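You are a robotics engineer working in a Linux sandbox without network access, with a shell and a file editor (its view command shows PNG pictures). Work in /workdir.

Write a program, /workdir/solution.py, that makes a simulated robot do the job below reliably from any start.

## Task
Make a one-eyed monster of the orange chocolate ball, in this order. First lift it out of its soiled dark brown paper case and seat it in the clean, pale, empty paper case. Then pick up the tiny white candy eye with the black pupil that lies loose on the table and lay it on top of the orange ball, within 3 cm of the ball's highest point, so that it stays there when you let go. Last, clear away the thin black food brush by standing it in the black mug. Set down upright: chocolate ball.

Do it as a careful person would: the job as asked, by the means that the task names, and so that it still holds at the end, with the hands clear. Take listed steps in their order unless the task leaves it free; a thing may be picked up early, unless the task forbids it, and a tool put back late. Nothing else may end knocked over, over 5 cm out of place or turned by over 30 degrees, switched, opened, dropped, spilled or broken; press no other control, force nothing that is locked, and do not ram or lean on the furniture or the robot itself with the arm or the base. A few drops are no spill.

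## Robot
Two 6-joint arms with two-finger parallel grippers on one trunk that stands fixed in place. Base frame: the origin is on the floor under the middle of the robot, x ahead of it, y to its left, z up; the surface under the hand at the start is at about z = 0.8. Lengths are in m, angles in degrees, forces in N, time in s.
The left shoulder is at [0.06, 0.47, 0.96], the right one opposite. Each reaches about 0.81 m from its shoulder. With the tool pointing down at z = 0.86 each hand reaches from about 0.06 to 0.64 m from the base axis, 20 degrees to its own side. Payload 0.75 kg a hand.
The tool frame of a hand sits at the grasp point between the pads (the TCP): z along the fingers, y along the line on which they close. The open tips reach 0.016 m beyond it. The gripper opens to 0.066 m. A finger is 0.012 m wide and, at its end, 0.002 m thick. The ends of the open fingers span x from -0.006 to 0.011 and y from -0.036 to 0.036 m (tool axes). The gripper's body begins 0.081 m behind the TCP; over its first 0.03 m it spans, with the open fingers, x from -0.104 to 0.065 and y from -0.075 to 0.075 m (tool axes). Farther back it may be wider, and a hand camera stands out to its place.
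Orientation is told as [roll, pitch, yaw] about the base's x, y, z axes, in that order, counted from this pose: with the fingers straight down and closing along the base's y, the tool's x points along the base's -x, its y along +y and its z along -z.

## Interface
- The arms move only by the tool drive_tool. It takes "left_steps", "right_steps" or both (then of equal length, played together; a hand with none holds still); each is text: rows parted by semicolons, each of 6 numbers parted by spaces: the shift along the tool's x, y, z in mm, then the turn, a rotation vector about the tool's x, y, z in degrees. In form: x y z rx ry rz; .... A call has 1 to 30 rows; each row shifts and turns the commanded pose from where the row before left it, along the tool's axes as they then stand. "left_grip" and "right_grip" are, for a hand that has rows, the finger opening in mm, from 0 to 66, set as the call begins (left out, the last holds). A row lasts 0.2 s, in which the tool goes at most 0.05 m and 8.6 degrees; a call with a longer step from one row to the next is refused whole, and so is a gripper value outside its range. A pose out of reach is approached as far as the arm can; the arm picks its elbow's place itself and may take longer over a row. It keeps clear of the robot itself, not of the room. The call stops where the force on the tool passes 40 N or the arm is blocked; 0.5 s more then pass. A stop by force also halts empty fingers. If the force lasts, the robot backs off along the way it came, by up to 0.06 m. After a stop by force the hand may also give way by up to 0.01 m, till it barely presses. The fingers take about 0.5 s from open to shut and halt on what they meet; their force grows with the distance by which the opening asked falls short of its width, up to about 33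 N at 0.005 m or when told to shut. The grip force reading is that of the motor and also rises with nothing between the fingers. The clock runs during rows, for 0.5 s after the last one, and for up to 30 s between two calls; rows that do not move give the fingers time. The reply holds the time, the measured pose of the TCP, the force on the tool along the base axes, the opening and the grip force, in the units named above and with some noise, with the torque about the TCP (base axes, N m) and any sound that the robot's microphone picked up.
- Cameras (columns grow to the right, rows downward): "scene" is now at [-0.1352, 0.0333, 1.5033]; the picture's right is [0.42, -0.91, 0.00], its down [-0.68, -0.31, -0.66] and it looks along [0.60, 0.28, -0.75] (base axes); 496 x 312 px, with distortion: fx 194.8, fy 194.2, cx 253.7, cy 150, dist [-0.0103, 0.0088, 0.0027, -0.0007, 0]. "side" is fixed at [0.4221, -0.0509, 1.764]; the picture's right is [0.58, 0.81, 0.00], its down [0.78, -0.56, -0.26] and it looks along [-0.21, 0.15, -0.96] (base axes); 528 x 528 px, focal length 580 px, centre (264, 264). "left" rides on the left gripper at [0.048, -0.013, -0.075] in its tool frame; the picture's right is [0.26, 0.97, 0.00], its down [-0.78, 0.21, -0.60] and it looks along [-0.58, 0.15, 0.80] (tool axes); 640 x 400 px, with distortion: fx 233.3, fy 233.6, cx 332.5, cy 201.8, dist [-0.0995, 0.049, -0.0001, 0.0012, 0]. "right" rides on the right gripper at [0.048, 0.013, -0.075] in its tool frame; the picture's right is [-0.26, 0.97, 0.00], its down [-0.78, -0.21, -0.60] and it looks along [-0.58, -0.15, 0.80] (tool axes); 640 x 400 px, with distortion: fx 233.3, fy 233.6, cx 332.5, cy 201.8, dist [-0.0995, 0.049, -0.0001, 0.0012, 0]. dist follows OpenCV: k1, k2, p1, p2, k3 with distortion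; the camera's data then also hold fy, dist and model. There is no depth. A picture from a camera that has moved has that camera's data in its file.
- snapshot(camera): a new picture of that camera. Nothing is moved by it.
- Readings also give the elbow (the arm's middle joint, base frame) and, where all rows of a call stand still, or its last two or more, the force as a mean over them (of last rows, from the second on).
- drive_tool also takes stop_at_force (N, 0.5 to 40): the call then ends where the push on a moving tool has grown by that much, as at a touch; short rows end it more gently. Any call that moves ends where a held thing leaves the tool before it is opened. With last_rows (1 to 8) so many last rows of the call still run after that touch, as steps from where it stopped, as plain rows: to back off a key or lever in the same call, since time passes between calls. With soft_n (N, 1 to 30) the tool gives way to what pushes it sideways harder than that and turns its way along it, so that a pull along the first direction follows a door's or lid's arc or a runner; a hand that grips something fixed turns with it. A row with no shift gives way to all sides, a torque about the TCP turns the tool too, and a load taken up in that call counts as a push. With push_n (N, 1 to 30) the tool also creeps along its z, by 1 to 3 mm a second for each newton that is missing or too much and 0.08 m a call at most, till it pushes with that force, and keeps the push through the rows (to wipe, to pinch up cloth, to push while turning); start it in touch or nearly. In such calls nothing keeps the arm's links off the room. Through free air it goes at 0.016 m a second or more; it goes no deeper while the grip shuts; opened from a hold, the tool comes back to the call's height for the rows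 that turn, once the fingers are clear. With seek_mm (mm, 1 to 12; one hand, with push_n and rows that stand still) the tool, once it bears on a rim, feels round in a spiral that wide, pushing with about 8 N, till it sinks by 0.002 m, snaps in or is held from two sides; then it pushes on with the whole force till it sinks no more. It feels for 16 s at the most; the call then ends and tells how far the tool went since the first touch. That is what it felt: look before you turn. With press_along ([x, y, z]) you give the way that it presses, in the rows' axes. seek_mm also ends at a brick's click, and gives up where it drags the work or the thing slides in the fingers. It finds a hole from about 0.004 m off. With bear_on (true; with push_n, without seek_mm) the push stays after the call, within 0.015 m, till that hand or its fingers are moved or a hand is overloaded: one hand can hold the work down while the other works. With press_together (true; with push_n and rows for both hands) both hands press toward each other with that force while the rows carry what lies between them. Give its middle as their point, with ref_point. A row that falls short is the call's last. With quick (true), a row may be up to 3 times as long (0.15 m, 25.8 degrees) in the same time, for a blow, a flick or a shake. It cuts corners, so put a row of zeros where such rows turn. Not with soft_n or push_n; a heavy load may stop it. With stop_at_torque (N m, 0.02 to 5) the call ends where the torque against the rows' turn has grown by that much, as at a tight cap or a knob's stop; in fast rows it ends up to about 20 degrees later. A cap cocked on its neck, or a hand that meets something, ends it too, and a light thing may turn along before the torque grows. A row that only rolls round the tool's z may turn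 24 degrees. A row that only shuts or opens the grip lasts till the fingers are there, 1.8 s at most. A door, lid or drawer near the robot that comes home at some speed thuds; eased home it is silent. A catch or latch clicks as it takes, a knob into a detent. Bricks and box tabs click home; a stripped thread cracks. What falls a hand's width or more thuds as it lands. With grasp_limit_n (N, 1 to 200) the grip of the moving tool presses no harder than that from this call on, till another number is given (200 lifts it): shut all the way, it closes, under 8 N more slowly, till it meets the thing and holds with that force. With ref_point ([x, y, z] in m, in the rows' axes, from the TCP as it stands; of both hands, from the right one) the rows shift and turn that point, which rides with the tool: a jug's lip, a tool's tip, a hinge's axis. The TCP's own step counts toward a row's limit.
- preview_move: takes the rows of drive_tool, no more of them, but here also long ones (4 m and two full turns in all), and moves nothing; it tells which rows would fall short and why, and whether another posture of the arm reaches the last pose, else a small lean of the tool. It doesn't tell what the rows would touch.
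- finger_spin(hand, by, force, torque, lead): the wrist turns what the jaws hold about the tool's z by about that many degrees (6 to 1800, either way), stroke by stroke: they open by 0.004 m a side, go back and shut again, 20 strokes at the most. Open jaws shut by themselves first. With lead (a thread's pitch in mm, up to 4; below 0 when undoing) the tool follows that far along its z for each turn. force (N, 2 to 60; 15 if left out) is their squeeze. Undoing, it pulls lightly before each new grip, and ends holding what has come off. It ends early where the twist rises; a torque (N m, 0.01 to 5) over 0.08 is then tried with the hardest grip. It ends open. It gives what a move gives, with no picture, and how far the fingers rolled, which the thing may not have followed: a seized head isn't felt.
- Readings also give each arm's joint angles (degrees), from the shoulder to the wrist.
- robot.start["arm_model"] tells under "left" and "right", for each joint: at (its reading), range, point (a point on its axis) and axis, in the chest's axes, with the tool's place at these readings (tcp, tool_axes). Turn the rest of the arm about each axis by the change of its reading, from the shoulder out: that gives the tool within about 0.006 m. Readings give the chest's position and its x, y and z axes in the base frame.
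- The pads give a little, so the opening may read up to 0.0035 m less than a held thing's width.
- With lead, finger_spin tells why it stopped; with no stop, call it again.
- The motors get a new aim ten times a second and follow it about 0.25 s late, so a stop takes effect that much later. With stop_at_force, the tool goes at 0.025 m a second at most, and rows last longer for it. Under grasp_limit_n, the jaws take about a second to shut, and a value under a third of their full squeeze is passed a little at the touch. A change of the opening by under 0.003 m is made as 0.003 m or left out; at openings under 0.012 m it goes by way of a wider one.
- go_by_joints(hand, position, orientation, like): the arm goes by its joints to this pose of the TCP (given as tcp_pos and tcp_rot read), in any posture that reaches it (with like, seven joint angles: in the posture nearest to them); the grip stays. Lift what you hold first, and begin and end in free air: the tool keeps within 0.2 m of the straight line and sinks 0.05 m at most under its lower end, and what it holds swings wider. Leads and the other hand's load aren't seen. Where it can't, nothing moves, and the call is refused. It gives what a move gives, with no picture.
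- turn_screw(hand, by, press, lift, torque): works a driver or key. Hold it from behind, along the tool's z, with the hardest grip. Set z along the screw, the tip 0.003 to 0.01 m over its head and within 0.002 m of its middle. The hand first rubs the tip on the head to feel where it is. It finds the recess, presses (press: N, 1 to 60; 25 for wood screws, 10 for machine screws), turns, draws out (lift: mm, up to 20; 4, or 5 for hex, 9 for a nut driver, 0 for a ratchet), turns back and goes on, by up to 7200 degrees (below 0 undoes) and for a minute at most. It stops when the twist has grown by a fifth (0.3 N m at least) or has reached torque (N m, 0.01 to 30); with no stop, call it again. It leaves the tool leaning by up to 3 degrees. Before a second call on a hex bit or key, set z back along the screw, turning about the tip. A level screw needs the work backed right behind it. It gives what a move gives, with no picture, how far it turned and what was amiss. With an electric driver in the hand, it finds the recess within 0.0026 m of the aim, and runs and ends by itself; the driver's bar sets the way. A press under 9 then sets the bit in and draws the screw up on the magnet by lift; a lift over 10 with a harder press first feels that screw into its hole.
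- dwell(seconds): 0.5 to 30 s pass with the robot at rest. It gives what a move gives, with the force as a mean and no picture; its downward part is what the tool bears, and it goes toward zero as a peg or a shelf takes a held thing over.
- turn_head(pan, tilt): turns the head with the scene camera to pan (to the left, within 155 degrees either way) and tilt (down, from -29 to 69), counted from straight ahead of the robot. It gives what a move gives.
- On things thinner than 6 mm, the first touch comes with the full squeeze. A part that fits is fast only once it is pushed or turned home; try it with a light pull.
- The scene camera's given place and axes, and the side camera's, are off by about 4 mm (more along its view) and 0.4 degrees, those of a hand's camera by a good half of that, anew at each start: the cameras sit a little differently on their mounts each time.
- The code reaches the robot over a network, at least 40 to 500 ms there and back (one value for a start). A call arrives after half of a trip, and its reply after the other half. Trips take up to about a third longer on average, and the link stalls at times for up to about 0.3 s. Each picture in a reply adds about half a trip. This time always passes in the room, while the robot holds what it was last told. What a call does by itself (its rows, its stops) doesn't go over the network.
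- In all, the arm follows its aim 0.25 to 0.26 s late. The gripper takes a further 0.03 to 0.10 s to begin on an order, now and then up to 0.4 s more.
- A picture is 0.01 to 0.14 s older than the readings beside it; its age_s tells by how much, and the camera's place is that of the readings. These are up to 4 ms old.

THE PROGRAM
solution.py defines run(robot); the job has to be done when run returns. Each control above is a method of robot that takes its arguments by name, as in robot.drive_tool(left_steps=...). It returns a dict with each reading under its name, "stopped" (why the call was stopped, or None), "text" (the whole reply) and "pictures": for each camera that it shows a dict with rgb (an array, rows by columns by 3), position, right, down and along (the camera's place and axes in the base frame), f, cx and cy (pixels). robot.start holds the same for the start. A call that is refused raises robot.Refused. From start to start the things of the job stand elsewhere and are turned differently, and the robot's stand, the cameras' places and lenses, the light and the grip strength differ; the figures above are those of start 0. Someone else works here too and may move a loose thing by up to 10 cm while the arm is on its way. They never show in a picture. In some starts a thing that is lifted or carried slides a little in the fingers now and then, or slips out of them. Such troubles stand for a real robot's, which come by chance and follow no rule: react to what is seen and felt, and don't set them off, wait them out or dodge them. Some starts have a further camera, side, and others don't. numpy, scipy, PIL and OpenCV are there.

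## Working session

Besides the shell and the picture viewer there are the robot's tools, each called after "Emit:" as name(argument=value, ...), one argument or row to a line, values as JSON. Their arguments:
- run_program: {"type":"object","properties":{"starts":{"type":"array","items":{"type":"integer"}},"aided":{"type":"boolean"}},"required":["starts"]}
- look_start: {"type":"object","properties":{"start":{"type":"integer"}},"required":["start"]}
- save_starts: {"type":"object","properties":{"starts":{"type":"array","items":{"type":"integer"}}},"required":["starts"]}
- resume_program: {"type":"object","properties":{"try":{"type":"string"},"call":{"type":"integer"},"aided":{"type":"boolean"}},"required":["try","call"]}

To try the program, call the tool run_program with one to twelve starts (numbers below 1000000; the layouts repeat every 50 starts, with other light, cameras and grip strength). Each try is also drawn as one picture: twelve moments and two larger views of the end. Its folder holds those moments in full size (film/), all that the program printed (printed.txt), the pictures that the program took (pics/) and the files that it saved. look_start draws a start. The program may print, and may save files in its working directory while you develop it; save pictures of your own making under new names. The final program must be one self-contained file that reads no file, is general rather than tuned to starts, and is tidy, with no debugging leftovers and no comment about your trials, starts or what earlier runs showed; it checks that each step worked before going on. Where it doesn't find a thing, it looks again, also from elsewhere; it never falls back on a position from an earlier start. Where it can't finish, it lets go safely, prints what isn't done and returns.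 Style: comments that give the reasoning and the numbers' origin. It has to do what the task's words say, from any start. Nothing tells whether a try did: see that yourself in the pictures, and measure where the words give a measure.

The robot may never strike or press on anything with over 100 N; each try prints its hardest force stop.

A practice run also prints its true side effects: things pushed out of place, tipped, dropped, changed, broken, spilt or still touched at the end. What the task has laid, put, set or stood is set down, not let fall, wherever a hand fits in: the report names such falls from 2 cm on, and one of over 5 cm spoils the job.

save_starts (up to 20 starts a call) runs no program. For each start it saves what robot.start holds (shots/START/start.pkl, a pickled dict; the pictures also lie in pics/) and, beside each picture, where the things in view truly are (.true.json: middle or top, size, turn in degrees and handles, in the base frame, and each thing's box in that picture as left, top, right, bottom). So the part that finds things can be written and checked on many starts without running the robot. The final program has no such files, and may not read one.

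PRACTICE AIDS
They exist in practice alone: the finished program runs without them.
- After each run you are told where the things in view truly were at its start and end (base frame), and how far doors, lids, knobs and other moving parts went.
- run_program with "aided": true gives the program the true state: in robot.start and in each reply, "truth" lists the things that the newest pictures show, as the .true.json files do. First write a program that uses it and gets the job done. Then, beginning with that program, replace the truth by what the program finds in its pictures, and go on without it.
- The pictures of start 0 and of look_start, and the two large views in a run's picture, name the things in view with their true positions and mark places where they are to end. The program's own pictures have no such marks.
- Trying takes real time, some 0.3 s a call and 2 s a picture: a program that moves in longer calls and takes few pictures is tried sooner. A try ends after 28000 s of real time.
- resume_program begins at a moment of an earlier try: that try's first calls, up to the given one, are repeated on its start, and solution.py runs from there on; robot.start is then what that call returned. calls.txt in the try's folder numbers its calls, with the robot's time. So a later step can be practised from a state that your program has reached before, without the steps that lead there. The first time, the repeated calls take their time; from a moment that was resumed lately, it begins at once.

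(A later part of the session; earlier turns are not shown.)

```bash
cd /workdir && sed -n 561,1130p solution.py
```

```text
    def mask_links(self, view):
        """Blank out the arm in the head's picture: its links are 60 mm thick, its hand 110 mm."""
        _, shoulder, elbow, _, wrist, _ = self.chain.walk(self.q + self.offsets)[2]
        tip, tool = self.pose()
        for first, last, radius in ((shoulder, elbow, 0.03), (elbow, wrist, 0.03),
                                    (wrist, tip - 0.05 * tool[:, 2], 0.055)):
            for point in np.linspace(first, last, 14):
                view.hide(point, radius)

    def mask_fingers(self, view):
        """Blank out the fingers, as far back as the camera sees them."""
        tip, tool = self.pose(view.q)
        view.free[:] = 1
        for corners in finger_corners(view.opening, (0.0, 0.08)):
            edges = np.linspace(corners[:, None], corners[None], 9).reshape(-1, 3)
            pixels = np.clip(view.pixels(tip + edges @ tool.T), -2000, 2000)
            cv2.fillConvexPoly(view.free, cv2.convexHull(pixels.astype(np.int32)), 0)
        view.free = cv2.erode(view.free, disc(4))


# ---------------------------------------------------------------- calibration

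def finger_outline(opening):
    """Points on the three edges that outline each fingertip, their directions and a point inside."""
    points, along, inside = [], [], []
    for side in (-1, 1):
        near = np.array([TIP_HALF, side * (opening / 2 + 0.00015), 0.0])
        far = near * [-1, 1, 1]
        edges = ((near, far - near, np.linspace(0.3, 0.7, 4)),
                 (far, 0.03 * np.array([-FLARE_FAR, side * FLARE_IN, -1]), np.linspace(0.15, 0.9, 10)),
                 (near + [0, side * TIP_THICK, 0], 0.02 * np.array([FLARE_NEAR, side * FLARE_OUT, -1]),
                  np.linspace(0.2, 0.9, 10)))
        for first, direction, parts in edges:
            points += [first + direction * part for part in parts]
            along += [direction * 0.01] * len(parts)
            inside += [[0.002, side * (opening / 2 + 0.0015), -0.01]] * len(parts)
    return np.array(points), np.array(along), np.array(inside)


def calibrate_mount(arm, views):
    """Fit the camera's place on the hand to the outline of the black fingers in its pictures."""
    place, axes = arm.lens_place, arm.lens_axes
    spread = np.repeat([0.002, np.radians(0.2)], 3)     # the mount's stated error

    def seen(view, points, x):
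        view.place, view.axes = place + x[:3] * spread[:3], rot(x[3:] * spread[3:]) @ axes
        return view.pixels(points)

    x = np.zeros(6)
    for reach in (18, 9, 5, 3):     # px; 18 covers three times the stated error
        found = []
        for view in views:
            points, along, inside = finger_outline(view.opening)
            pixels = seen(view, points, x)
            across = unit((seen(view, points + along, x) - pixels) @ [[0, 1], [-1, 0]])
            across *= np.sign(((pixels - seen(view, inside, x)) * across).sum(1))[:, None]
            steps = np.arange(-reach - 3, reach + 3.1, 0.25)
            profiles = sample(view.rgb[..., 0], pixels[:, None] + across[:, None] * steps[:, None])
            # The edge is a rise out of black within 5 px; only bright backgrounds count.
            rise = (profiles[:, 20:] - profiles[:, :-20]) * (profiles[:, :-20] < 75)
            edge = steps[0] + 0.25 * half_way(profiles[..., None], rise.argmax(1), 20)
            good = rise.max(1) > 80
            found.append((view, points[good], (pixels + across * edge[:, None])[good], across[good]))

        def misses(x):
            return np.concatenate([0.3 * x] + [((seen(view, points, x) - pixels) * across).sum(1)
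                                               for view, points, pixels, across in found])

        x = least_squares(misses, x, loss="soft_l1", f_scale=0.3).x
    fitting = np.sum(np.abs(misses(x)[6:]) < 0.7)
    if fitting < 40:
        raise Trouble("the %s fingertips don't show clearly in their camera" % arm.side)
    arm.lens_place, arm.lens_axes = place + x[:3] * spread[:3], rot(x[3:] * spread[3:]) @ axes
    for view in views:
        arm.mount(view, view.q)
        arm.mask_fingers(view)


def table_matches(views, step, reach):
    """Spots of the table's pattern that two views share: (view, its ray, other view, its ray).

    The views are compared as seen from above, where they differ by little more than a shift
    of up to reach. Rays are in the cameras' own axes.
    """
    grid = level_grid((0.2, 0.76, -0.5, 0.6), TABLE, step)
    half, reach = 12, int(reach / step)
    plans = []
    for view in views:
        plan, valid = view.plan(np.log(view.grey), grid)
        ray = grid - view.place
        valid &= np.hypot(ray[..., 0], ray[..., 1]) < -1.7 * ray[..., 2]    # steeper than 30 degrees
        pattern = (blur(plan, 1.0, valid) - blur(plan, 5.0, valid)) * valid     # without the shadows
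        plans.append((pattern, cv2.erode(valid.astype(np.uint8), np.ones((2 * half + 1,) * 2),
                                         borderValue=0)))
    matches = []
    for i, (pattern, valid) in enumerate(plans):
        corners = cv2.goodFeaturesToTrack(pattern, 120, 0.002, half, mask=valid, blockSize=9)
        for j, (other, other_valid) in enumerate(plans[:i] if corners is not None else []):
            other = np.pad(other, reach)
            pairs = []
            for c, r in corners[:, 0].astype(int):
                if not other_valid[r, c]:
                    continue
                fit = cv2.matchTemplate(other[r - half:r + half + 2 * reach + 1,
                                              c - half:c + half + 2 * reach + 1],
                                        pattern[r - half:r + half + 1, c - half:c + half + 1],
                                        cv2.TM_CCOEFF_NORMED)
                _, peak, _, (u, v) = cv2.minMaxLoc(fit)
                if peak < 0.75 or not (0 < u < 2 * reach and 0 < v < 2 * reach):
                    continue
                # A parabola through the peak gives the fraction of a cell.
                shift = [k - reach + (a - b) / (2 * (a + b - 2 * peak) - 1e-9) for k, a, b in
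                         ((v, fit[v - 1, u], fit[v + 1, u]), (u, fit[v, u - 1], fit[v, u + 1]))]
                pairs.append([grid[r, c], grid[r, c] + np.r_[shift, 0] * step])
            matches += [(i, (a - views[i].place) @ views[i].axes, j,
                         (b - views[j].place) @ views[j].axes) for a, b in pairs]
    return [np.array(column) for column in zip(*matches)]


def calibrate_joints(arms, views):
    """Find the joints' offsets at which all views agree on where the table's pattern lies."""
    # What to expect: the wrists carry most of the stated 2 to 6 degrees, the tips some millimetres.
    spread = np.r_[np.radians([1, 1, 1, 3, 3, 3]), [0.002] * 3]

    def adopt(x):
        for arm, values in zip(arms, x.reshape(-1, 9) * spread):
            arm.offsets, arm.tip = values[:6], TIP + values[6:]
        for view in views:
            view.arm.mount(view, view.q)

    def spots(index, rays):
        places = np.array([view.place for view in views])[index]
        rays = np.einsum("nij,nj->ni", np.array([view.axes for view in views])[index], rays)
        return places[:, :2] + rays[:, :2] * (TABLE - places[:, 2:]) / rays[:, 2:]

    x = np.concatenate([np.r_[arm.offsets, arm.tip - TIP] / spread for arm in arms])
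    # Six degrees at 0.4 m shift the pattern by 40 mm. Things that stand up from the table give
    # false matches, which the tightening loss leaves out.
    for step, reach, scales in ((0.002, 0.05, (8, 3, 1.5)), (0.002, 0.016, (2, 1)),
                                (0.001, 0.005, (0.5,))):
        matches = table_matches(views, step, reach)
        if not matches or len(matches[0]) < 60:
            raise Trouble("the hand cameras share too little of the table's pattern")

        def misses(x):
            adopt(x)
            return 1000 * (spots(*matches[:2]) - spots(*matches[2:]))

        for scale in scales:
            for _ in range(3):
                weight = 1 / np.sqrt(scale ** 2 + (misses(x) ** 2).sum(1, keepdims=True))
                weight *= weight * scale
                x = least_squares(lambda x: np.r_[x, (misses(x) * weight).ravel()], x, max_nfev=4).x
    left = np.median(np.linalg.norm(misses(x), axis=1))
    if left > 2:    # mm; a pixel covers about one
        raise Trouble("the pictures of the table don't agree")


# ---------------------------------------------------------------- finding the ball

def orange(rgb, share=0.47):
    """The ball's colour: the wood has over half as much green as red, and twice this much blue."""
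    red, green, blue = np.moveaxis(rgb, -1, 0)
    return (green < share * red) & (blue < 0.16 * red) & (red > 70)


def fit_ball(view, way):
    """Fit a sphere to the outline near where way (from the camera) puts it.

    Returns the corrected way and the share of the whole outline that was seen and fits.
    """
    turns = np.linspace(0, 2 * np.pi, 120, endpoint=False)
    for slack in (0.3, 0.12, 0.05):
        axis, size = unit(way), np.arcsin(min(BALL_R / np.linalg.norm(way), 0.7))
        first = unit(np.cross(axis, view.axes[:, 1]))
        out = np.outer(np.cos(turns), first) + np.outer(np.sin(turns), np.cross(axis, first))
        reach = slack * size * view.f + 5       # px; an edge is up to 5 px wide
        angles = size + np.arange(-reach, reach, 0.25) / view.f
        points = view.place + np.cos(angles)[:, None] * axis + np.sin(angles)[:, None] * out[:, None]
        profiles = view.sample(view.rgb, points)
        redness = profiles @ [1.0, -1.0, -1.0]
        drop = (redness[:, :-20] - redness[:, 20:]) * orange(profiles[:, :-20])
        starts = drop.argmax(1)
        edges = angles[0] + 0.25 * half_way(profiles, starts, 20) / view.f
        rays = np.cos(edges)[:, None] * axis + np.sin(edges)[:, None] * out
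        rays = rays[(drop.max(1) > 25) & view.shows(view.place + rays)]
        if len(rays) < 20:
            return way, 0.0

        def misses(way):
            size = np.arcsin(min(BALL_R / np.linalg.norm(way), 0.7))
            return (np.arccos(np.clip(rays @ unit(way), -1, 1)) - size) * view.f

        way = least_squares(misses, way, loss="cauchy", f_scale=0.5, x_scale=0.001).x
    return way, np.sum(np.abs(misses(way)) < 0.8) / len(turns)


def ball_guesses(view):
    """Ways from the camera to where balls would fill the widest orange patches.

    A brown thing behind the ball may merge with it, so a narrower range of hues is tried too.
    """
    for share in (0.47, 0.37):
        mask = (orange(blur(view.rgb, 0.7), share) * view.free).astype(np.uint8)
        outlines = cv2.findContours(cv2.morphologyEx(mask, cv2.MORPH_OPEN, disc(2)), cv2.RETR_EXTERNAL,
                                    cv2.CHAIN_APPROX_NONE)[0]
        for outline in sorted(outlines, key=cv2.contourArea)[-3:]:
            patch = cv2.fillPoly(np.zeros_like(mask), [outline], 1)     # with its highlights
            if patch.sum() > 80:
                rays = view.rays(np.argwhere(patch)[::3, ::-1])
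                axis = unit(rays.mean(0))
                # A disc's radius is the root of twice its mean squared distance from the middle.
                size = np.sqrt(2 * np.mean(np.arccos(np.clip(rays @ axis, -1, 1)) ** 2))
                yield axis * BALL_R / np.sin(size)


def find_balls(view, zone=ZONE, wary=True):
    """Orange balls on the table as (share of the outline that fits, middle), the clearest first.

    Where a ball is expected, wary is false and a fifth will do: fingers and shadow may hide the rest.
    """
    balls = []
    guesses = [np.array([np.mean(zone[:2]), np.mean(zone[2:]), BALL_Z]) - view.place]
    for guess in guesses + list(ball_guesses(view)):
        way, share = fit_ball(view, guess)
        middle, far = view.place + way, np.linalg.norm(way)
        # The size tells the distance to a tenth; from afar the known height tells it better.
        if share > (0.35 if wary else 0.2) and abs(middle[2] - BALL_Z) < 0.1 * far:
            if far > 0.22:
                middle = view.place + way * (BALL_Z - view.place[2]) / way[2]
            if in_zone(middle, zone):
                balls.append((share, middle))
    return sorted(balls, key=lambda ball: -ball[0])


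def find_foot(view, ball):
    """(clearness, direction from the ball's middle) of a foot that faces the camera within 55 degrees.

    The foot is as orange as the rest, so only its faint edge shows, now lighter and now darker.
    """
    skin = view.outline(ball, BALL_R) * view.free * orange(blur(view.rgb, 0.7))
    skin = cv2.erode(skin, disc(4))
    down, across = (slope - blur(slope, 3, skin) for slope in np.gradient(blur(np.log(view.grey), 0.8)))
    slope = (across + 1j * down) * skin
    # Squared, a slope keeps its direction but not its sign; the grain stays under 0.008 a pixel.
    edges = blur((slope ** 2).real, 1) + 1j * blur((slope ** 2).imag, 1)
    edges /= blur(np.abs(slope) ** 2, 1) + 0.008 ** 2
    toward = unit(view.place - ball)
    facing = rot(np.arccos(toward[2]) * unit(np.cross(UP, toward)))
    axes = facing @ tilts(np.radians(55))
    rims = view.pixels(ball + (BALL_R * UP + FOOT_R * circle(36)) @ axes.transpose(0, 2, 1))
    along = (np.roll(rims, 1, 1) - np.roll(rims, -1, 1)) @ [1, 1j]
    votes = -(sample(edges, rims) * np.conj(along) / along).real
    return best(zip(votes.mean(1), axes[..., 2]))


# ---------------------------------------------------------------- finding the eye

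def find_pupils(view, zone, z, wary):
    """Dark dots of the pupil's size at height z as (clearness, place), the clearest first.

    A dot is clear if it is much darker than the darkest spot on a ring round it, and, to a wary
    look, that spot little darker than the ring's mean: lines and crossings of the lace fail at this.
    """
    grid = level_grid(zone, z, PUPIL_R / 5)
    plan, valid = view.plan(view.grey, grid)
    plan, kernel = blur(plan, 1.2) * valid, ring(8)
    darkest = cv2.erode(plan, kernel, borderValue=0)
    mean = cv2.filter2D(plan, -1, kernel / kernel.sum()) + 1
    # A dot has to be 3 px across, and on something light: shadows take away up to two thirds.
    valid &= np.linalg.norm(grid - view.place, axis=-1) < view.f * PUPIL_R / 1.4
    valid &= mean > 0.22 * view.wood()
    clearness = valid * (darkest - plan - wary * (mean - darkest)) / mean
    dots = []
    for r, c in peaks(clearness, 0.14, 10):
        window = np.s_[r - 7:r + 8, c - 7:c + 8]
        weight = np.maximum(darkest[r, c] + plan[r, c] - 2 * plan[window], 0) * disc(7)
        place = np.tensordot(weight, grid[window], 2) / weight.sum()
        # Threads that run outward from the dot count against it.
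        dots.append((clearness[r, c] - 3 * wary * view.threads(place, 0.008), place))
    # On the lace, the dark behind the dome breaks the ring. But there its near side is, all along,
    # lighter than what lies round it, which that of no crossing is.
    cells = tuple(peaks(cv2.erode(valid.astype(np.uint8), disc(8)) * (1 - plan / mean), 0.15, 10).T)
< truncated lines 284-310 >
...grid[r, c]) for r, c in peaks(clearness * ~orange(rgb), 0.025, 10)]
    # A cell of the lace is a pale disc, too, but a fainter one than the eye would be there.
    return [(score, place) for score, place in backs
            if score > 0.35 or not wary or view.threads(place, 0.016) < 0.06]


def find_eyes(view, zone=ZONE, z=TABLE + EYE_H, wary=True):
    """The eye by its pupil or by its white back, which is faint in this light; the clearest first.

    Where it is known to be, there is no need to be wary, which a finger's shadow would spoil.
    """
    sights = find_pupils(view, zone, z, wary) + find_backs(view, zone, z, wary)
    return sorted(sights, key=lambda sight: -sight[0])


def find_blots(view, zone):
    """Small dark blots as (clearness, place): knots in the wood, but also an eye on its edge.

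    The light has to curve up in every direction, which it doesn't at a line or at a shadow's edge.
    The eye's shaded face gives 0.04 to 0.12, the wood's grain under 0.02.
    """
    grid, size = level_grid(zone, TABLE + EYE_H, 0.001), 2.3
    plan, valid = view.plan(view.grey, grid)
    (xx, xy), (_, yy) = map(np.gradient, np.gradient(blur(np.log(plan), size)))
    clearness = size ** 2 * (xx + yy - np.hypot(xx - yy, 2 * xy)) / 2
    clearness *= cv2.erode(valid.astype(np.uint8), disc(4), borderValue=0)
    clearness *= (np.linalg.norm(grid - view.place, axis=-1) < 0.32) & (plan > 0.25 * view.wood())
    return [(clearness[r, c], grid[r, c]) for r, c in peaks(clearness, 0.03, 10)
            if view.threads(grid[r, c], 0.012) < 0.03]


def eye_on_ball(view, ball):
    """(clearness, place) of the likeliest eye up to 40 degrees, or 25 mm, from a ball's top.

    Whichever way up it lies, it has a ring of white, with a share of green to red that is higher
    by 0.15 to 0.3 than the orange round it. A highlight is smaller, and adds under 0.1.
    """
    axes = tilts(np.radians(40))
    places, rims = ball + (BALL_R + EYE_H) * axes[..., 2], circle(16) @ axes.transpose(0, 2, 1)
    share = (view.rgb[..., 1] + 5) / (view.rgb[..., 0] + 5)
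    white, skin = (view.sample(share, places[:, None] + radius * rims) for radius in (0.0038, 0.009))
    clearness = np.percentile(white, 20, axis=1) - np.percentile(skin, 60, axis=1)
    facing = (unit(view.place - places) * axes[..., 2]).sum(1) > 0.4
    return best(zip(clearness * facing * view.shows(places), places))


# ---------------------------------------------------------------- finding the clean case and the mug

def fit_circle(view, middle, radius, edges):
    """Fit a level circle to the places where edges(profiles) finds it along outward lines.

    Returns the middle, the share of the circle that shows, and the share that also fits.
    """
    out = circle(120)
    radii = radius + np.arange(-0.009, 0.0091, 0.00025)
    for _ in range(2):
        points = middle + out[:, None] * radii[:, None]
        shown = view.shows(points[:, ::18]).all(1)
        index, clear = edges(view.sample(view.rgb, points))
        found = (middle + out * (radii[0] + 0.00025 * index)[:, None])[shown & clear]
        if len(found) < 15:
            return middle, shown.mean(), 0.0

        def misses(xy):
            return 1000 * (np.linalg.norm(found[:, :2] - xy, axis=1) - radius)

        middle = np.r_[least_squares(misses, middle[:2], loss="cauchy", x_scale=0.001).x, middle[2]]
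    return middle, shown.mean(), np.sum(np.abs(misses(middle[:2])) < 2) / len(out)


def case_edges(profiles):
    """Going outward, the paper's shaded inside gives way to something at least a seventh lighter."""
    # The mean over five lines, two pleats, evens out the teeth of the rim.
    light = uniform_filter1d(profiles @ [0.0, 1.0, 1.5] + 10, 5, axis=0, mode="wrap")
    rise = np.log(light[:, 24:] / light[:, :-24])
    return half_way(light[..., None], rise.argmax(1), 24), rise.max(1) > 0.14


def find_cases(view, zone=ZONE, wary=True):
    """Pale paper cases as (share of the rim that fits, middle of the rim), the clearest first.

    Where one is known to be, less of its rim will do: the rest may have lace or shadow behind it.
    """
    step = 0.0015
    grid = level_grid(np.add(zone, [-0.05, 0.05, -0.05, 0.05]), CASE_Z, step)
    plan, valid = view.plan(np.log(view.rgb @ np.float32([0, 1, 1.5]) + 10), grid)
    slope = np.stack(np.gradient(blur(plan, 1.2, valid)), -1)
    # Faint and strong edges get the same vote, for the circles that they run round.
    slope *= (valid / (np.linalg.norm(slope, axis=-1) + 0.03))[..., None]
    kernel = ring(CASE_R / step)
    outward = np.indices(kernel.shape) - len(kernel) // 2
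    votes = sum(cv2.filter2D(slope[..., k], -1, outward[k] * kernel / (kernel.sum() * CASE_R / step))
                for k in (0, 1))
    cases = []
    for r, c in peaks(votes * in_zone(grid, zone).astype(np.float32), 0.12, 12)[:6]:
        middle, shown, fitting = fit_circle(view, grid[r, c], CASE_R, case_edges)
        if fitting < max(0.25, (0.6 if wary else 0.35) * shown):
            continue
        inside = view.seen(view.rgb, middle + np.vstack([0.02 * circle(60), 0.03 * circle(60)]))
        outside = view.seen(view.rgb, middle + 0.048 * circle(60))
        # The paper keeps about 0.45 of the table's green and 0.35 of its blue. The soiled case
        # and the mug are far darker, the ball has no blue, and the lace is full of threads.
        red, green, blue = np.median(inside, 0) / np.percentile(outside, 70, 0)
        if 0.27 < green < 0.7 and 0.17 < blue < 0.9 * red and view.threads(middle, 0.025) < 0.07:
            cases.append((fitting, middle))
    return sorted(cases, key=lambda case: -case[0])


def find_pleats(view, middle):
    """A case within 10 mm of middle, by the rhythm of its rim: (how well it keeps it, middle).

    This needs a close view, but only a third of the rim: the rest may be behind the ball.
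    """
    middles = level_grid(np.repeat(middle[:2], 2) + [-0.01, 0.01, -0.01, 0.01], CASE_Z, 0.0007)
    beat = np.tile([1, 1j, -1, -1j], PLEATS)
    total = 0
    for radius in (CASE_R - 0.0015, CASE_R):
        points = middles[:, :, None] + radius * circle(4 * PLEATS)
        # Two pleats at a time give a phase; faint and strong ones get the same vote.
        phase = uniform_filter1d(np.log(view.sample(view.grey, points)) * beat, 8, mode="wrap")
        shown = uniform_filter1d(1.0 * view.shows(points), 8, mode="wrap") > 0.99
        total = total + np.mean(shown * phase / (np.abs(phase) + 0.015), -1) / 2
    peak = np.unravel_index(np.abs(total).argmax(), total.shape)
    return abs(total[peak]) / max(shown[peak].mean(), 0.35), middles[peak]


def find_mugs(view, zone=ZONE):
    """Dark mugs as (clearness, middle of the rim), the clearest first.

    The rim is lighter than some of what lies beside it and darker than the rest, so only the
    direction of the edges counts; squaring the slope as a complex number drops its sign.
    """
    step = 0.001
    grid = level_grid(np.add(zone, [-0.05, 0.05, -0.05, 0.05]), MUG_Z, step)
    plan, valid = view.plan(np.log(view.rgb @ np.float32([0, 1, 1.5]) + 10), grid)
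    slope = np.tensordot([1, 1j], np.gradient(blur(plan, 0.8, valid)), 1)
    strength = blur(np.abs(slope) ** 2, 1.5, valid) + 0.015 ** 2   # the wood's grain stays below this
    kernel = ring(RIM_R / step).astype(np.float32)
    outward = np.exp(2j * np.angle(np.tensordot([1, 1j], np.indices(kernel.shape) - len(kernel) // 2, 1)))
    votes = sum(cv2.filter2D(blur(part(slope ** 2), 1.5, valid) * valid / strength, -1,
                             part(outward) * kernel) for part in (np.real, np.imag))
    votes /= np.maximum(cv2.filter2D(np.float32(valid), -1, kernel), 0.6 * kernel.sum())
    mugs, red = [], view.rgb[..., 0] / view.wood(view.rgb[..., 0])
    for r, c in peaks(blur(votes, 1) * in_zone(grid, zone), 0.42, 15):
        middle = grid[r, c]
        body = np.vstack([at_height(middle, z) + 0.025 * circle(12) for z in (TABLE + 0.02, TABLE + 0.05)])
        body, ground = (view.seen(red, part) for part in (body, at_height(middle, TABLE) + 0.07 * circle(36)))
        # The inside keeps up to 0.6 of the table's red and the wall a quarter, but the ball 0.7.
        clearness = votes[r, c] - np.median(body)
        # The lace has rings too, but faint ones, and more threads than a brush in the mug makes.
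        if (clearness > 0.22 and np.median(body) < 0.66 and np.percentile(ground, 75) > 0.65
                and view.threads(middle, 0.025) < 0.1 * votes[r, c]):
            mugs.append((clearness, middle))
    return sorted(mugs, key=lambda mug: -mug[0])


def mug_contrast(view, mug):
    """How much darker the foot of a mug within 9 mm of this place is than the table round it.

    This serves when a hand hides the rim. It is not a number if the foot is hidden too.
    """
    facing = np.arctan2(*(view.place - mug)[1::-1]) + np.radians(np.arange(-90, 91, 15))
    wall = np.vstack([0.031 * heading(facing) + UP * z for z in (0.008, 0.025, 0.045)])
    ground = np.vstack([0.049 * heading(facing)]
                       + [0.049 * heading(facing[::12]) + UP * z for z in (0.02, 0.04)])
    middles = level_grid(np.repeat(mug[:2], 2) + [-0.009, 0.01, -0.009, 0.01], TABLE, 0.003).reshape(-1, 1, 3)
    # The glaze keeps a quarter of the table's light, and a shadow over a half.
    light = np.clip(view.grey / view.wood(), 0.25, 0.55) / 0.3
    (outside, some), (inside, more) = ((view.sample(light, middles + part), view.shows(middles + part))
                                       for part in (ground, wall))
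    if min(some.mean(), more.mean()) < 0.5:
        return np.nan
    return np.max((outside * some).sum(1) / (some.sum(1) + 1e-6)
                  - (inside * more).sum(1) / (more.sum(1) + 1e-6))


def handle_places(mug, view):
    """Which of 36 directions the mug's handle may lie in: all but those where the table shows."""
    arc = np.array([[0.06, 0.076], [0.072, 0.055], [0.064, 0.035]])     # from the axis, above the table
    points = at_height(mug, TABLE) + circle(36)[:, None] * arc[:, :1] + UP * arc[:, 1:]
    # The handle is 10 mm thick and each point may be 4 mm off, so look all round it.
    near = points[:, :, None] + 0.004 * np.vstack([np.eye(3), -np.eye(3)])
    light = (view.sample(view.grey, near) > 0.55 * view.wood()) & view.shows(near)
    return ~light.all(2).any(1)


# ---------------------------------------------------------------- finding the brush

def trace_brush(view, point, way):
    """Follow a dark line on the table from a point on it, both ways.

    Returns (length seen, [bristle end, handle end]), or None if it can't be the brush.
    """
    along, across = np.arange(-0.17, 0.17, 0.001), np.arange(-0.009, 0.0091, 0.0005)
    for reach in (0.025, 0.06, 0.17):
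        side = np.cross(UP, way)
        strip = point + along[:, None, None] * way + across[:, None] * side
        grey = uniform_filter1d(view.sample(view.grey, strip), 3, axis=0)
        shown = view.shows(strip)
        # A finger may hide the table on one side.
        ground = np.where(shown[:, ::36], np.c_[grey[:, :5].mean(1), grey[:, -5:].mean(1)], 999).min(1)
        open_table = shown[:, 10:27].all(1) & (0.3 * view.wood() < ground) & (ground < 999)
        dark = np.maximum(0.92 - grey / ground[:, None], 0) * shown
        width = dark.sum(1) * 0.5   # mm of black: 4 at the brush's waist, 1 at its point
        runs = label(binary_closing(open_table & (width > 0.7), np.ones(7)))[0]
        run = np.nonzero(runs == np.bincount(runs[150:190], np.minimum(runs[150:190], 1)).argmax())[0]
        fit = run[(np.abs(along[run]) < reach) & open_table[run] & (width[run] > 0.7)]
        if len(fit) < 20:
            return None
        centres = dark[fit] ** 2 @ across / (dark[fit] ** 2).sum(1)
        line = least_squares(lambda x: 1000 * (x[0] + x[1] * along[fit] - centres), [0, 0],
                             loss="cauchy", f_scale=0.5)
        point, way = point + side * line.x[0], unit(way + side * line.x[1])
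    length, waist = along[run[-1]] - along[run[0]], np.percentile(width[run], 75)
    # The lace's threads are thinner, bent, and swell by 2 mm wherever others cross them.
    swell = np.percentile(np.abs(np.diff(width[run[::4]])), 85)
    if not (0.062 < length < BRUSH_L + 0.015 and 2.4 < waist < 7 and swell < 0.8
            and np.percentile(np.abs(line.fun), 80) < 0.6):
        return None
    # An end is the brush's own if bare table follows it; else it is hidden or over the edge.
    own = [open_table[max(run[0] - 6, 0):run[0]].all(), open_table[run[-1]:run[-1] + 6].all()]
    if not any(own) or (all(own) and length < BRUSH_L - 0.025):
        return None
    middle = np.mean(np.array([along[run[0]] + BRUSH_L / 2, along[run[-1]] - BRUSH_L / 2])[own])
    # Near the bristles it has half the width of its waist, near the other end over 0.8 of it.
    stout = np.where(own, [width[run[8:25]].mean() / waist, width[run[-25:-8]].mean() / waist], 0.7)
    ends = point + np.outer(middle + np.array([-0.5, 0.5]) * BRUSH_L, way)
    return length, ends[np.argsort(stout)]


def find_brushes(view, zone=ZONE):
    """Thin, straight, black things on the table as (length seen, both ends), the longest first."""
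    step = 0.002
    grid = level_grid(zone, BRUSH_Z, step)
    plan, valid = view.plan(blur(view.grey, 1.0), grid)
    plan, cells = plan * valid, np.indices(plan.shape).astype(np.float32)
    darkest, ways = np.zeros_like(plan), np.zeros(plan.shape + (3,))
    for way in circle(72)[:36]:
        # A line is darker than the table 8 mm to both sides of it, over 44 mm of its length.
        shift = np.float32([-way[1], way[0]])[:, None, None] * 0.008 / step
        ground = np.minimum(*(cv2.remap(plan, *(cells + sign * shift)[::-1], cv2.INTER_LINEAR)
                              for sign in (-1, 1)))
        dark = np.clip(1 - plan / (ground + 1), -0.3, 1) * valid * (ground > 0.3 * view.wood())
        kernel = cv2.line(np.zeros((23, 23), np.float32), np.int32(11.5 - 11 * way[1::-1]),
                          np.int32(11.5 + 11 * way[1::-1]), 1)
        score = cv2.filter2D(dark, -1, kernel / kernel.sum())
        ways[score > darkest], darkest = way, np.maximum(score, darkest)
    traced = [trace_brush(view, grid[r, c], ways[r, c]) for r, c in peaks(darkest, 0.3, 15)[:6]]
    return sorted(filter(None, traced), key=lambda brush: -brush[0])


def brush_nearby(view, point, way):
    """The sideways shift, 10 mm at most, from a point to a dark line that runs this way, or None.

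    This serves when the fingers hide too much of the table for the brush to be traced.
    """
    side = np.cross(UP, way)
    shifts = np.arange(-0.01, 0.0101, 0.0005)[:, None] * side
    points = point + shifts[:, None] + np.linspace(-0.02, 0.02, 21)[:, None] * way
    dark = uniform_filter1d(np.percentile(view.darkness(points, 0.005 * side), 60, axis=1), 5)
    return shifts[dark.argmax()] if dark.max() > 0.25 else None
```

```bash
cd /workdir && sed -n 1131,1700p solution.py
```

```text
def standing_brush(view, mug):
    """How dark, against its two sides, the darkest line is that leads from a mug's floor to its rim."""
    feet = level_grid(np.repeat(mug[:2], 2) + [-0.033, 0.034, -0.033, 0.034], MUG_FLOOR, 0.003).reshape(-1, 3)
    feet = feet[np.linalg.norm((feet - mug)[:, :2], axis=1) < 0.034, None]
    rests = mug + (RIM_R - 0.003) * circle(120)[:, None, None]
    points = feet + (rests - feet) * np.linspace(0.1, 0.85, 14)[:, None]
    aside = 0.005 * unit(np.cross(rests - feet, rests - view.place))
    # Only what shows well inside the mouth counts: the rim's own edge is a dark line too.
    rays = points - view.place
    in_mouth = view.place + rays * (MUG_Z - view.place[2]) / rays[..., 2:]
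    inside = np.linalg.norm(in_mouth - mug, axis=-1) < 0.032
    # The part that sticks out may show against the mug's handle, so it merely has to be black.
    upper = rests + unit(rests - feet) * np.linspace(0.005, 0.025, 5)[:, None]
    black = np.median(view.sample(view.grey, upper), -1) < 0.3 * view.wood()
    across = np.sum((feet - mug) * (rests - mug), -1)[..., 0] < 0
    return np.max(across * black * np.median(view.darkness(points, aside) * inside, -1))


def table_front(view):
    """The x of the table's front edge, where the dark floor gives way to the wood."""
    grid = level_grid((ZONE[0] - 0.04, 0.36, -0.2, 0.3), TABLE, 0.002)
    light = np.percentile(view.sample(view.grey, grid), 60, axis=1)
    return grid[2 + np.argmax(light[4:] - light[:-4]), 0, 0]


# ---------------------------------------------------------------- keeping clear

def hand_points(opening):
    """Points on the gripper's skin, from its tips in tool axes, at most 25 mm apart."""
    fingers = finger_corners(opening, (0.0, 0.006, 0.013, 0.022, 0.035, 0.055, 0.08)).reshape(-1, 3)
    # The body's stated box, continued back to the wrist, and the camera that stands out from it.
    box = itertools.product(np.linspace(-0.104, 0.065, 8), np.linspace(-0.075, 0.075, 7),
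                            (-0.081, -0.105, -0.13, -0.155))
    camera = itertools.product((0.048, 0.065), (-0.035, 0.0, 0.035), (-0.068,))
    return np.vstack([fingers, np.array(list(box) + list(camera)) - TIP])


def stand_off(tip, tool):
    """Where a hand waits and looks before it goes to tip: drawn back till it is above the mug."""
    return tip - tool[:, 2] * max(0.07, (SAFE_Z - tip[2]) / -tool[2, 2])


def approach(tip, tool):
    """The poses that a grasp passes through: on the way in, at the thing, and lifting it."""
    far = stand_off(tip, tool)
    return [(place, tool) for place in (far, (far + tip) / 2, tip, tip + 0.045 * UP)]


class Room:
    """Where the things were last seen, and how near a hand comes to them."""

    # Each thing as upright posts under its noted place: their radius, and a padding all round.
    SHAPES = {"ball": (0, BALL_R), "soiled case": (CASE_R + 0.001, 0), "mug": (MUG_R, 0),
              "clean case": (CASE_R + 0.001, 0), "eye": (EYE_R, 0), "brush": (0, 0.004),
              "standing brush": (0.065, 0)}

    def __init__(self):
        self.at = {}                        # by name: a middle, or the two ends of the brush
        self.lost = {}                      # by name: where to begin the search
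        self.front = ZONE[0]                # x of the table's front edge
        self.seat = None                    # the case that the ball sits in, or "table", if known
        self.foot = -UP                     # the way that the ball's foot faces, as far as is known
        self.upright = True                 # false from a fall until the ball is set upright again
        self.knots = []                     # the dark blots that the table had from the start
        self.stirred = None                 # where the eye may just have been pushed over
        self.pushed = {name: np.zeros(3) for name in CASES}     # the way that the hands have shifted each
        self.fished = False                 # whether the eye has been sought under the ball
        self.whim = 0.0                     # chance in the merits, so that a retry goes another way
        self.daring = 0.0                   # how much of the margins a plan may use up
        self.dice = np.random.default_rng(0)
        self.handle = np.ones(36, bool)     # the directions in which the mug's handle may lie

    def note(self, name, place):
        if name == "mug" and (name not in self.at or apart(place, self.at[name]) > MOVED):
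            self.handle[:] = True
        self.at[name] = place
        self.lost.pop(name, None)
        if name == "mug" and "standing brush" in self.at:
            self.at["standing brush"] = place + 0.04 * UP
        if name == "ball" and self.seat in CASES:
            self.at[self.seat] = at_height(place, CASE_Z)

    def lose(self, name):
        self.lost[name] = middle_of(self.at.pop(name))
        return Trouble("the %s isn't where it was" % name)

    def on_spot(self, place):
        """The things that stand on one spot, as the ball and its case do."""
        return [name for name, spot in self.at.items() if apart(spot, place) < 0.015]

    def posts(self, without):
        """Rows of x, y, top, radius, padding."""
        posts = [(*spot, *self.SHAPES[name]) for name, place in self.at.items() if name not in without
                 for spot in (np.linspace(*place, 24) if name == "brush" else [place])]
        if "mug" in self.at:
            posts += [(*spot[:2], TABLE + 0.066, 0, 0.02)
                      for spot in self.at["mug"] + 0.058 * circle(36)[self.handle]]
        return np.array(posts).reshape(-1, 5)

    def clearance(self, tip, tool, points, without=()):
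        """The least gap between these points of a hand and the room, less what they may be off.

        That is 2 mm at the fingertips and grows by 3 degrees' worth with the distance from them.
        The last 15 mm of the fingers may come down on the table.
        """
        far = np.linalg.norm(points * [1, 0, 1], axis=1)
        x, y, z = (tip + points @ tool.T).T
        gaps = np.minimum(np.where(far > 0.015, z - TABLE, 1),
                          np.maximum(BACK_X - x, z - BACK_Z))
        posts = self.posts(without)
        if len(posts):
            aside = np.hypot(x[:, None] - posts[:, 0], y[:, None] - posts[:, 1]) - posts[:, 3]
            above = z[:, None] - posts[:, 2]
            outside = np.hypot(np.maximum(aside, 0), np.maximum(above, 0))
            depth = np.minimum(np.maximum(aside, above), 0)
            gaps = np.minimum(gaps, (outside + depth - posts[:, 4]).min(1))
        return (gaps - 0.002 - 0.05 * far).min()

    def covers(self, place, view, names):
        """Whether a camera has a place in line with the ball or with the mouth of a case or the mug."""
        return any(apart(view.on_level(view.pixels(place), spot[2]), spot) < MUG_R
                   for name, spot in self.at.items() if name in names)

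    def merit(self, arm, poses, points, without=()):
        """How well an arm can take all these poses: 1 with room to spare, -9 not at all.

        Enough to spare is 8 mm from the things and 8 degrees from the joints' limits. A straighter
        elbow costs, too: friction then reads as a large force, from about 25 degrees as that of a stop.
        """
        merit, bend = 1.0, np.radians(45)
        for tip, tool in poses:
            q = arm.joints(tip, tool)
            if q is None:
                return -9.0
            gap = self.clearance(tip, tool, points, without)
            if gap < -0.002 - self.daring:      # margins and all, the gripper is smaller than its box
                return -9.0
            merit = min(merit, arm.leeway(q) / np.radians(8), gap / 0.008)
            bend = min(bend, q[2] - arm.chain.straight)
        strain = np.interp(np.degrees(bend), (22, 30, 45), (0.8, 0.2, 0))
        return merit - strain + self.whim * self.dice.random()

    def grasps(self, arm, place, lean, grasp, mm, without=()):
        """(merit, tool axes) for each way to turn a hand for a grasp at this lean and opening.

        grasp gives the fingertips' place for the thing's place and the tool axes.
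        """
        # The camera's line of sight to the fingertips has to be free, too.
        points = np.vstack([hand_points(mm / 1000), np.linspace(0, 1, 8)[:, None] * arm.lens_place])
        without = self.on_spot(place) + list(without)
        most = 90 if self.daring else 60
        tools = {turn: attitude(arm.bearing(place) + np.radians(turn), lean)
                 for turn in range(-most, most + 1, 10)}
        return [(self.merit(arm, approach(grasp(place, tool), tool), points, without) - abs(turn) / 500, tool)
                for turn, tool in tools.items()]


# ---------------------------------------------------------------- moving, looking and holding

# Fingertip poses of the left hand (x, y, z, yaw, lean in degrees) from which its camera covers
# its half of the zone; the right hand's are mirrored. They differ enough to tell the joints'
# errors apart, and keep 65 mm above the mug, since the arm isn't calibrated yet.
SURVEY = [(0.30, 0.35, 1.00, 0, -12), (0.28, 0.15, 0.99, -20, -15), (0.35, 0.15, 1.00, 5, -6),
          (0.41, 0.21, 0.98, -20, 0), (0.42, 0.13, 0.97, -50, 25), (0.36, 0.27, 0.96, 10, 25),
          (0.46, 0.35, 0.97, -65, 5)]
PARK = (0.30, 0.45, 1.05, 0, 0)
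MIRROR_Y = 0.05     # the middle of the things

# In tool axes, from a hand's camera through the band of its picture that the fingers leave free.
SIGHT = unit(np.array([-0.12, 0, 0.99]))

FINDERS = {"mug": find_mugs, "ball": find_balls, "clean case": find_cases, "eye": find_eyes,
           "brush": find_brushes}

# What a hand holds, and the pose and the openings (held, in m, and open, in mm) of its grasp.
Hold = collections.namedtuple("Hold", "arm name place tip tool width mm")


def agreed(sights):
    """Of (score, place, view), the group on one spot with the highest sum, the clearest last.

    What merely looks like a thing from one side isn't seen there from the others.
    """
    groups = [[sight for sight in sights if apart(middle_of(sight[1]), middle_of(place)) < MOVED]
              for _, place, _ in sights]
    group = max(groups, key=lambda group: sum(sight[0] for sight in group), default=[])
    return sorted(group, key=lambda sight: sight[0])


def posture(arm, x, y, z, yaw, lean):
    return arm.joints(np.array([x, MIRROR_Y + arm.sign * (y - MIRROR_Y), z]),
                      attitude(np.radians(arm.sign * yaw), np.radians(lean)))


def parked(arm):
    return np.abs(posture(arm, *PARK) - arm.q).max() < np.radians(5)


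class Worker:
    """Both arms and the head, with what they know of the room."""

    def __init__(self, robot):
        self.robot, self.room, self.hold = robot, Room(), None
        self.surveyed = self.troubled = False
        self.arms = [Arm(robot, "right"), Arm(robot, "left")]
        self.head_shift = np.zeros(3)       # the head camera's true place less its stated one

    # ------------------------------------------------------------ getting about

    def travel(self, arm, goal):
        """Go by the joints, 35 mm a row, with the arm raised at the shoulder no more than needed."""
        points = np.vstack([hand_points(arm.opening), arm.load])

        def gap(q):
            return self.room.clearance(*arm.pose(q), points)

        if gap(goal) < -0.005 - self.room.daring:
            raise Trouble("there is no room for the %s hand" % arm.side)
        # Off the table, and out of a case or the mug, the only way is up. The ball goes up by 50 mm,
        # so that it still clears the rims if it slides down in the fingers.
        lift, with_ball = [arm.q], self.hold is not None and self.hold[:2] == (arm, "ball")
        for floor in (TABLE + (0.072 if with_ball else 0.018), TABLE + 0.06, SAFE_Z):
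            while len(lift) < 16 and (gap(lift[-1]) < 0 or arm.pose(lift[-1])[0][2] < floor):
                lift.append(arm.upward(0.01 * len(lift))[-1])
            start = lift[-1]
            between, pace = np.linspace(start, goal, 7), 0.035
            # A ball that slips out rolls on as the hand went, so it is carried straight and slowly.
            if with_ball:
                pace = 0.016
                with contextlib.suppress(Trouble):
                    between = [start] + arm.line(*arm.pose(goal), 0.02, start)
            enough = min(0.02, gap(start), gap(goal)) - 0.002
            # A load is kept low, so that a slip is a short fall; else the way leads over anything.
            lowest = min(arm.pose(start)[0][2], arm.pose(goal)[0][2]) if self.hold else SAFE_Z
            for height in np.arange(lowest, 1.2, 0.012):
                marks = np.array([start] + [arm.raised(q, height) for q in between] + [goal])
                gone = np.r_[0, np.cumsum(np.abs(np.diff(marks, axis=0) * LEVERS).max(1))]
                stops = np.linspace(0, gone[-1], int(gone[-1] / pace) + 2)[1:]
                path = np.column_stack([np.interp(stops, gone, joint) for joint in marks.T])
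                if all(arm.leeway(q) > -np.radians(3.5) and gap(q) >= enough for q in path):
                    return arm.follow(lift[1:] + list(path))
        raise Trouble("the %s arm finds no free way" % arm.side)

    def park(self, arm):
        if not parked(arm):
            self.travel(arm, posture(arm, *PARK))

    def hands_are_clear(self):
        return not self.hold and all(map(parked, self.arms))

    def hover(self, arm, tip, tool):
        """Bring one hand to a pose in free air, with the other out of its way."""
        self.park(self.arms[arm is self.arms[0]])
        goal = arm.joints(tip, tool)
        if goal is None:
            raise Trouble("the %s arm doesn't reach" % arm.side)
        self.travel(arm, goal)

    # ------------------------------------------------------------ looking

    def survey(self):
        """Calibrate on a round of pictures of the table, and find the things in them."""
        room, views = self.room, []
        for arm in self.arms:
            arm.jump(posture(arm, *PARK))
        for arm in self.arms:
            own = []
            for pose in SURVEY:
                self.travel(arm, posture(arm, *pose))
                own.append(arm.look())
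            self.park(arm)
            calibrate_mount(arm, own)
            views += own
        calibrate_joints(self.arms, views)
        self.robot.turn_head(pan=5, tilt=52)
        head = self.head_view()
        room.front, room.seat = table_front(head), "soiled case"
        for name in FINDERS:
            room.lost[name] = np.array([0.36, MIRROR_Y, TABLE])
            sights = [(*sight, view) for view in views for sight in self.find(name, view)]
            for _, place, view in agreed(sights):
                self.note(name, place, view)
        room.knots = [place for view in views for _, place in self.new_blots(view)
                      if apart(place, room.at.get("eye", UP)) > MOVED]
        shifts = [room.at[name] - place for name in ("ball", "clean case", "mug") if name in room.at
                  for _, place in self.find(name, head, around(room.at[name], 0.03))[:1]]
        self.head_shift = np.median(shifts, 0) * [1, 1, 0] if shifts else np.zeros(3)
        self.surveyed = True

    def find(self, name, view, zone=ZONE):
        """A finder's sights, less those beyond the table's edge and those on other things."""
        others = {"mug": (), "clean case": ("mug", "soiled case"),
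                  "eye": ("mug", "ball") + CASES}.get(name, ("mug",))
        return [(score, place) for score, place in FINDERS[name](view, zone)
                if middle_of(place)[0] > self.room.front - 0.012
                and not self.room.covers(middle_of(place), view, others)]

    def new_blots(self, view, zone=ZONE):
        """The blots on the table itself that aren't known yet."""
        room = self.room
        for name in {"mug", *CASES} & set(room.at):
            for z in np.arange(room.at[name][2], TABLE + 0.01, -0.02):
                view.hide(at_height(room.at[name], z), MUG_R + 0.003 * (name == "mug"))
        return [(score, place) for score, place in find_blots(view, zone)
                if place[0] > room.front and all(apart(place, knot) > 0.008 for knot in room.knots)]

    def note(self, name, place, view):
        self.room.note(name, place)
        if name == "mug":
            self.room.handle &= handle_places(place, view)

    def head_view(self):
        view = View(self.robot.snapshot(camera="scene")["pictures"]["scene"])
        view.place += self.head_shift
        for arm in self.arms:
            arm.mask_links(view)
        return view

    def sight(self, name, view):
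        """Where a view shows a thing that may have been moved by 10 cm, or None."""
        before = self.room.at[name]
        places = [place for _, place in self.find(name, view, around(middle_of(before), 0.14))]
        if name in ("ball", "eye", "clean case") and not places:
            places = [place for _, place in FINDERS[name](view, around(before, MOVED), wary=False)]
        if name == "brush" and not places and any(      # with neither end in sight it can't be traced
                brush_nearby(view, first + BRUSH_GRIP * unit(last - first), unit(last - first)) is not None
                for first, last in (before, before[::-1])):
            places = [before]
        # A part of the brush doesn't always tell which end is which.
        either_way = places + [place[::-1] for place in places if name == "brush"]
        return ([place for place in either_way if apart(place, before) < MOVED] + places + [None])[0]

    def measure(self, name, view):
        """Note where a view shows a thing that should be in it. If it has moved, plans are void."""
        before, place = self.room.at[name], self.sight(name, view)
        if place is None:
            raise self.room.lose(name)
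        self.note(name, place, view)
        if apart(place, before) > MOVED:
            raise Trouble("the %s has moved" % name)
        return place

    def watch_mug(self):
        """The mug is tall enough to be in a hand's way, so the head checks on it where it can."""
        view, mug = self.head_view(), self.room.at["mug"]
        place, contrast = self.sight("mug", view), mug_contrast(view, mug)
        # In place its foot has a contrast of 0.7 or more, 40 mm off one of 0.5 or less.
        if contrast < 0.55 or (place is not None and 2 * MOVED < apart(place, mug) and not contrast > 0.7):
            self.room.note("mug", mug if place is None else place)
            raise self.room.lose("mug")

    def view_of(self, spot, distance=0.25, yaw=None):
        """A picture with a spot in the band that the fingers leave free, 7 degrees off their line.

        It is taken from about that yaw, else from the side of a shoulder; None if no hand can.
        """
        options = []
        for arm, lean, turn in itertools.product(self.arms, (10, 25, 40), (0, -30, 30)):
            facing = arm.bearing(spot) if yaw is None else np.radians(yaw)
            tool = attitude(facing + np.radians(turn), np.radians(lean))
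            tip = spot - tool @ (distance * SIGHT + arm.lens_place)
            merit = self.room.merit(arm, [(tip, tool)], hand_points(arm.opening))
            options.append((merit - lean / 100 - abs(turn) / 500 - apart(tip, arm.pose()[0]) / 3,
                            arm, tip, tool))
        merit, arm, tip, tool = best(options)
        if merit > -5:
            with contextlib.suppress(Trouble):
                self.hover(arm, tip, tool)
                return arm.look()
        return None

    def views_of(self, spot, distance):
        """Pictures of a spot from several sides, each taken only when it is asked for."""
        return filter(None, (self.view_of(spot, distance, yaw) for yaw in (None, 0, 110, -110)))

    def scan(self, hint):
        """Pictures of a place, and then outward from it over all of the zone."""
        yield from self.views_of(hint, 0.22)
        # The free band covers 0.12 by 0.3 m of the table; each place comes into several pictures.
        spots = level_grid(np.add(ZONE, [0.04, 0, 0.06, 0]), hint[2], 0.08)[:, ::2].reshape(-1, 3)
        yield from filter(None, map(self.view_of, sorted(spots, key=lambda spot: apart(spot, hint))))

    def search(self, name):
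        for view in self.scan(at_height(self.room.lost[name], MUG_Z if name == "mug" else TABLE)):
            for _, place in self.find(name, view):
                return self.note(name, place, view)
        raise Missing("the %s is nowhere to be seen" % name)

    # ------------------------------------------------------------ holding

    def pick_up(self, arm, name, newtons, widths, load):
        """Shut the open jaws on a thing; load is its outline, from the tips in tool axes."""
        mm = arm.mm
        arm.grip(0, newtons)
        if arm.opening > widths[1]:     # their friction on the table may have stalled them
            arm.grip(0, newtons + 12)
        if not widths[0] < arm.opening < widths[1]:
            arm.grip(mm)
            arm.rise(0.045)
            raise self.room.lose(name)
        self.hold = Hold(arm, name, self.room.at.pop(name), *arm.pose(), arm.opening, mm)
        arm.load = load

    def still_held(self):
        return self.hold.arm.opening > 0.6 * self.hold.width

    def check_hold(self):
        if not self.still_held():
            raise Trouble("the %s has slipped out" % self.hold.name)

    def ball_in_hand(self, view):
        """Where a hand's picture shows the ball between the fingers, in tool axes; else None."""
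        tip, tool = view.arm.pose()
        way, share = fit_ball(view, tip - 0.005 * tool[:, 2] - view.place)
        held = (view.place + way - tip) @ tool
        return held if share > 0.3 and np.linalg.norm(held) < 0.02 else None

    def let_go(self, place, name=None):
        """Open the jaws, note where (and as what) the thing should now be, and draw the hand back."""
        hold, arm = self.hold, self.hold.arm
        for _ in range(3):
            tip = arm.pose()[0]
            arm.grip(hold.mm)
            if arm.opening > hold.mm / 1000 - 0.0018:
                self.hold, arm.load = None, np.empty((0, 3))
                if place is not None:
                    self.room.note(name or hold.name, place)
                arm.rise(0.045)
                if hold.name != "ball" or self.ball_in_hand(arm.look()) is None:
                    return
                arm.slide(tip, step=0.006, free=False)      # its case is wedged on the fingers
            # Higher up there is more room. The gripper may also have left out a change of under
            # 3 mm; a firmer grip makes the change larger.
            self.hold = hold
            arm.grip(0, BALL_SQUEEZE + 8)
            arm.rise(0.004)
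        raise Trouble("the fingers don't come free")

    def put_back(self, aside=False):
        """Set the held thing down where it was taken, or next to there if need be or if told so."""
        hold, arm, options = self.hold, self.hold.arm, []
        points = np.vstack([hand_points(hold.mm / 1000), arm.load])
        points = points[(hold.tip + points @ hold.tool.T)[:, 2] > TABLE + 0.008]
        own = [name for name in self.room.on_spot(hold.place) if name in CASES]
        for shift in [*0.09 * circle(12)] + ([] if aside else [np.zeros(3), *0.05 * circle(8)]):
            poses = [(hold.tip + shift + z * UP, hold.tool) for z in (0, 0.05)]
            merit = self.room.merit(arm, poses, points, () if shift.any() else own)
            if not shift.any() or np.min(hold.place[..., 0]) + shift[0] > self.room.front + 0.02:
                options.append((merit - 40 * np.linalg.norm(shift), shift))
        _, shift = best(options)
        tip = hold.tip + shift
        if apart(arm.pose()[0], tip) > 0.005:
            # Up first: the load may be down in a case that is no longer counted on.
            arm.rise(max(tip[2] + 0.05 - arm.pose()[0][2], 0))
            self.hover(arm, tip + 0.05 * UP, hold.tool)
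        self.check_hold()
        arm.lower(tip + 0.004 * UP, hold.tool, 0.016)    # it may have slid down in the fingers
        if hold.name == "ball":     # at full depth the fingers would jam in a case as they open
            arm.lower(arm.pose()[0] + 0.004 * UP, hold.tool, past=0)
        self.let_go(hold.place + shift)

    def recover(self):
        """After trouble: put back what is held, and get both hands clear."""
        if self.hold:
            arm = self.hold.arm
            arm.send([arm.aim] * 3)     # time for the jaws to shut if they are empty
            if self.still_held():
                self.put_back()
            else:
                name, tip = self.hold.name, arm.pose()[0]
                # The hand has gone on by some 50 mm since the thing fell.
                back = self.hold.tip - tip
                self.room.lost[name] = tip + back * 0.05 / max(np.linalg.norm(back), 0.05)
                if name == "ball":
                    self.room.foot, self.room.upright = -UP, False
                self.let_go(None)
        for arm in self.arms:
            if arm.pose()[0][2] < TABLE + 0.04:
                arm.rise(0.045)
            self.park(arm)
            arm.jump(posture(arm, *PARK))


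# ---------------------------------------------------------------- the job

BRUSH_LEAN = np.radians(22)     # in the mug, where it then has 17 mm of play all round
LEANS = np.radians(range(10, 60, 5))    # at more, the gripper's body would meet the table


def ball_cost(lean, tilt):
    """A small lean leaves the hand more room. From 20 degrees on, the ball would tip over."""
    return 0.6 * lean + (tilt / np.radians(12)) ** 2


def eye_cost(lean, tilt):
    """Beyond a lean of 20 degrees the pads barely reach the eye's rim; it may land a little tilted."""
    return 0.6 * lean + 3 * max(lean - np.radians(20), 0) + (tilt / np.radians(22)) ** 2


def ball_grasp(ball, tool):
    """The tips reach 6.5 mm past the ball's middle; any deeper, they would meet the case's wall."""
    return ball + tool @ [-0.001, 0, 0.0065]


def flat_grasp(base, tool):
    """The tips' lowest corners are level with a flat thing's base, and short of its middle.

    The pads' edges slope up from there, so what they cover 1 mm above the table has its middle
    2.4 mm ahead of the corners at a lean of 10 degrees, and 0.5 mm at 35.
    """
    edge = np.copysign(1, tool[2, 0]) * tool[:, 0]
    return base + TIP_HALF * edge - (0.0032 - 0.0048 * edge[2]) * unit(at_height(edge, 0))


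class Job(Worker):
    """The three steps. Each has a check that goes by a fresh picture."""

    def cornered(self, name):
        """No grasp has room. Unless the mug has gone meanwhile, the next may pass closer by things."""
        self.watch_mug()
        self.room.daring = min(self.room.daring + 0.004, 0.012)
        return Trouble("neither hand can take the %s to its place" % name)

    def plan_transfer(self, name, start, end, grasp, mm, cost, base=-UP):
        """The arm and the two tool axes for taking a thing, whose base faces this way, to end.

        cost is given the hand's lean at start and the thing's tilt at end.
        """
        room, options = self.room, []
        for arm in self.arms:
            picks = [pick for lean in LEANS for pick in room.grasps(arm, start, lean, grasp, mm, [name])]
            puts = [best(room.grasps(arm, end, lean, grasp, mm, [name])) for lean in LEANS]
            options += [(0.8 * min(first, last) + 0.1 * (first + last)
                         - cost(lean_of(pick), tilt_of(put @ pick.T @ base)), arm, pick, put)
                        for first, pick in picks for last, put in puts if min(first, last) > -5]
        if not options:
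            raise self.cornered(name)
        return best(options)[1:]

    def inspect(self, arm, name, tip, tool, mm):
        """Measure a thing from where the hand stands off before it goes to tip."""
        self.hover(arm, stand_off(tip, tool), tool)
        if arm.mm != mm:
            arm.grip(mm)
        place = self.measure(name, arm.look())
        self.watch_mug()
        return place

    def deliver(self, name, go_to, find):
        """Take the held thing to another, and follow if that has been moved meanwhile.

        go_to brings the hand to the noted place and returns the tool axes for it; find gives
        the place that the hand's camera shows there, or None.
        """
        room, hold = self.room, self.hold
        for _ in range(4):
            before = room.at[name]
            tool = go_to(before)
            self.check_hold()
            place = find(before)
            if place is not None and apart(place, before) < MOVED:
                return place, tool
            if place is None:
                place = self.sight(name, self.head_view())
            if place is None:       # the arm may hide it from the head
                self.hover(hold.arm, hold.tip + 0.045 * UP, hold.tool)
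                place = self.sight(name, self.head_view())
            if place is None:
```

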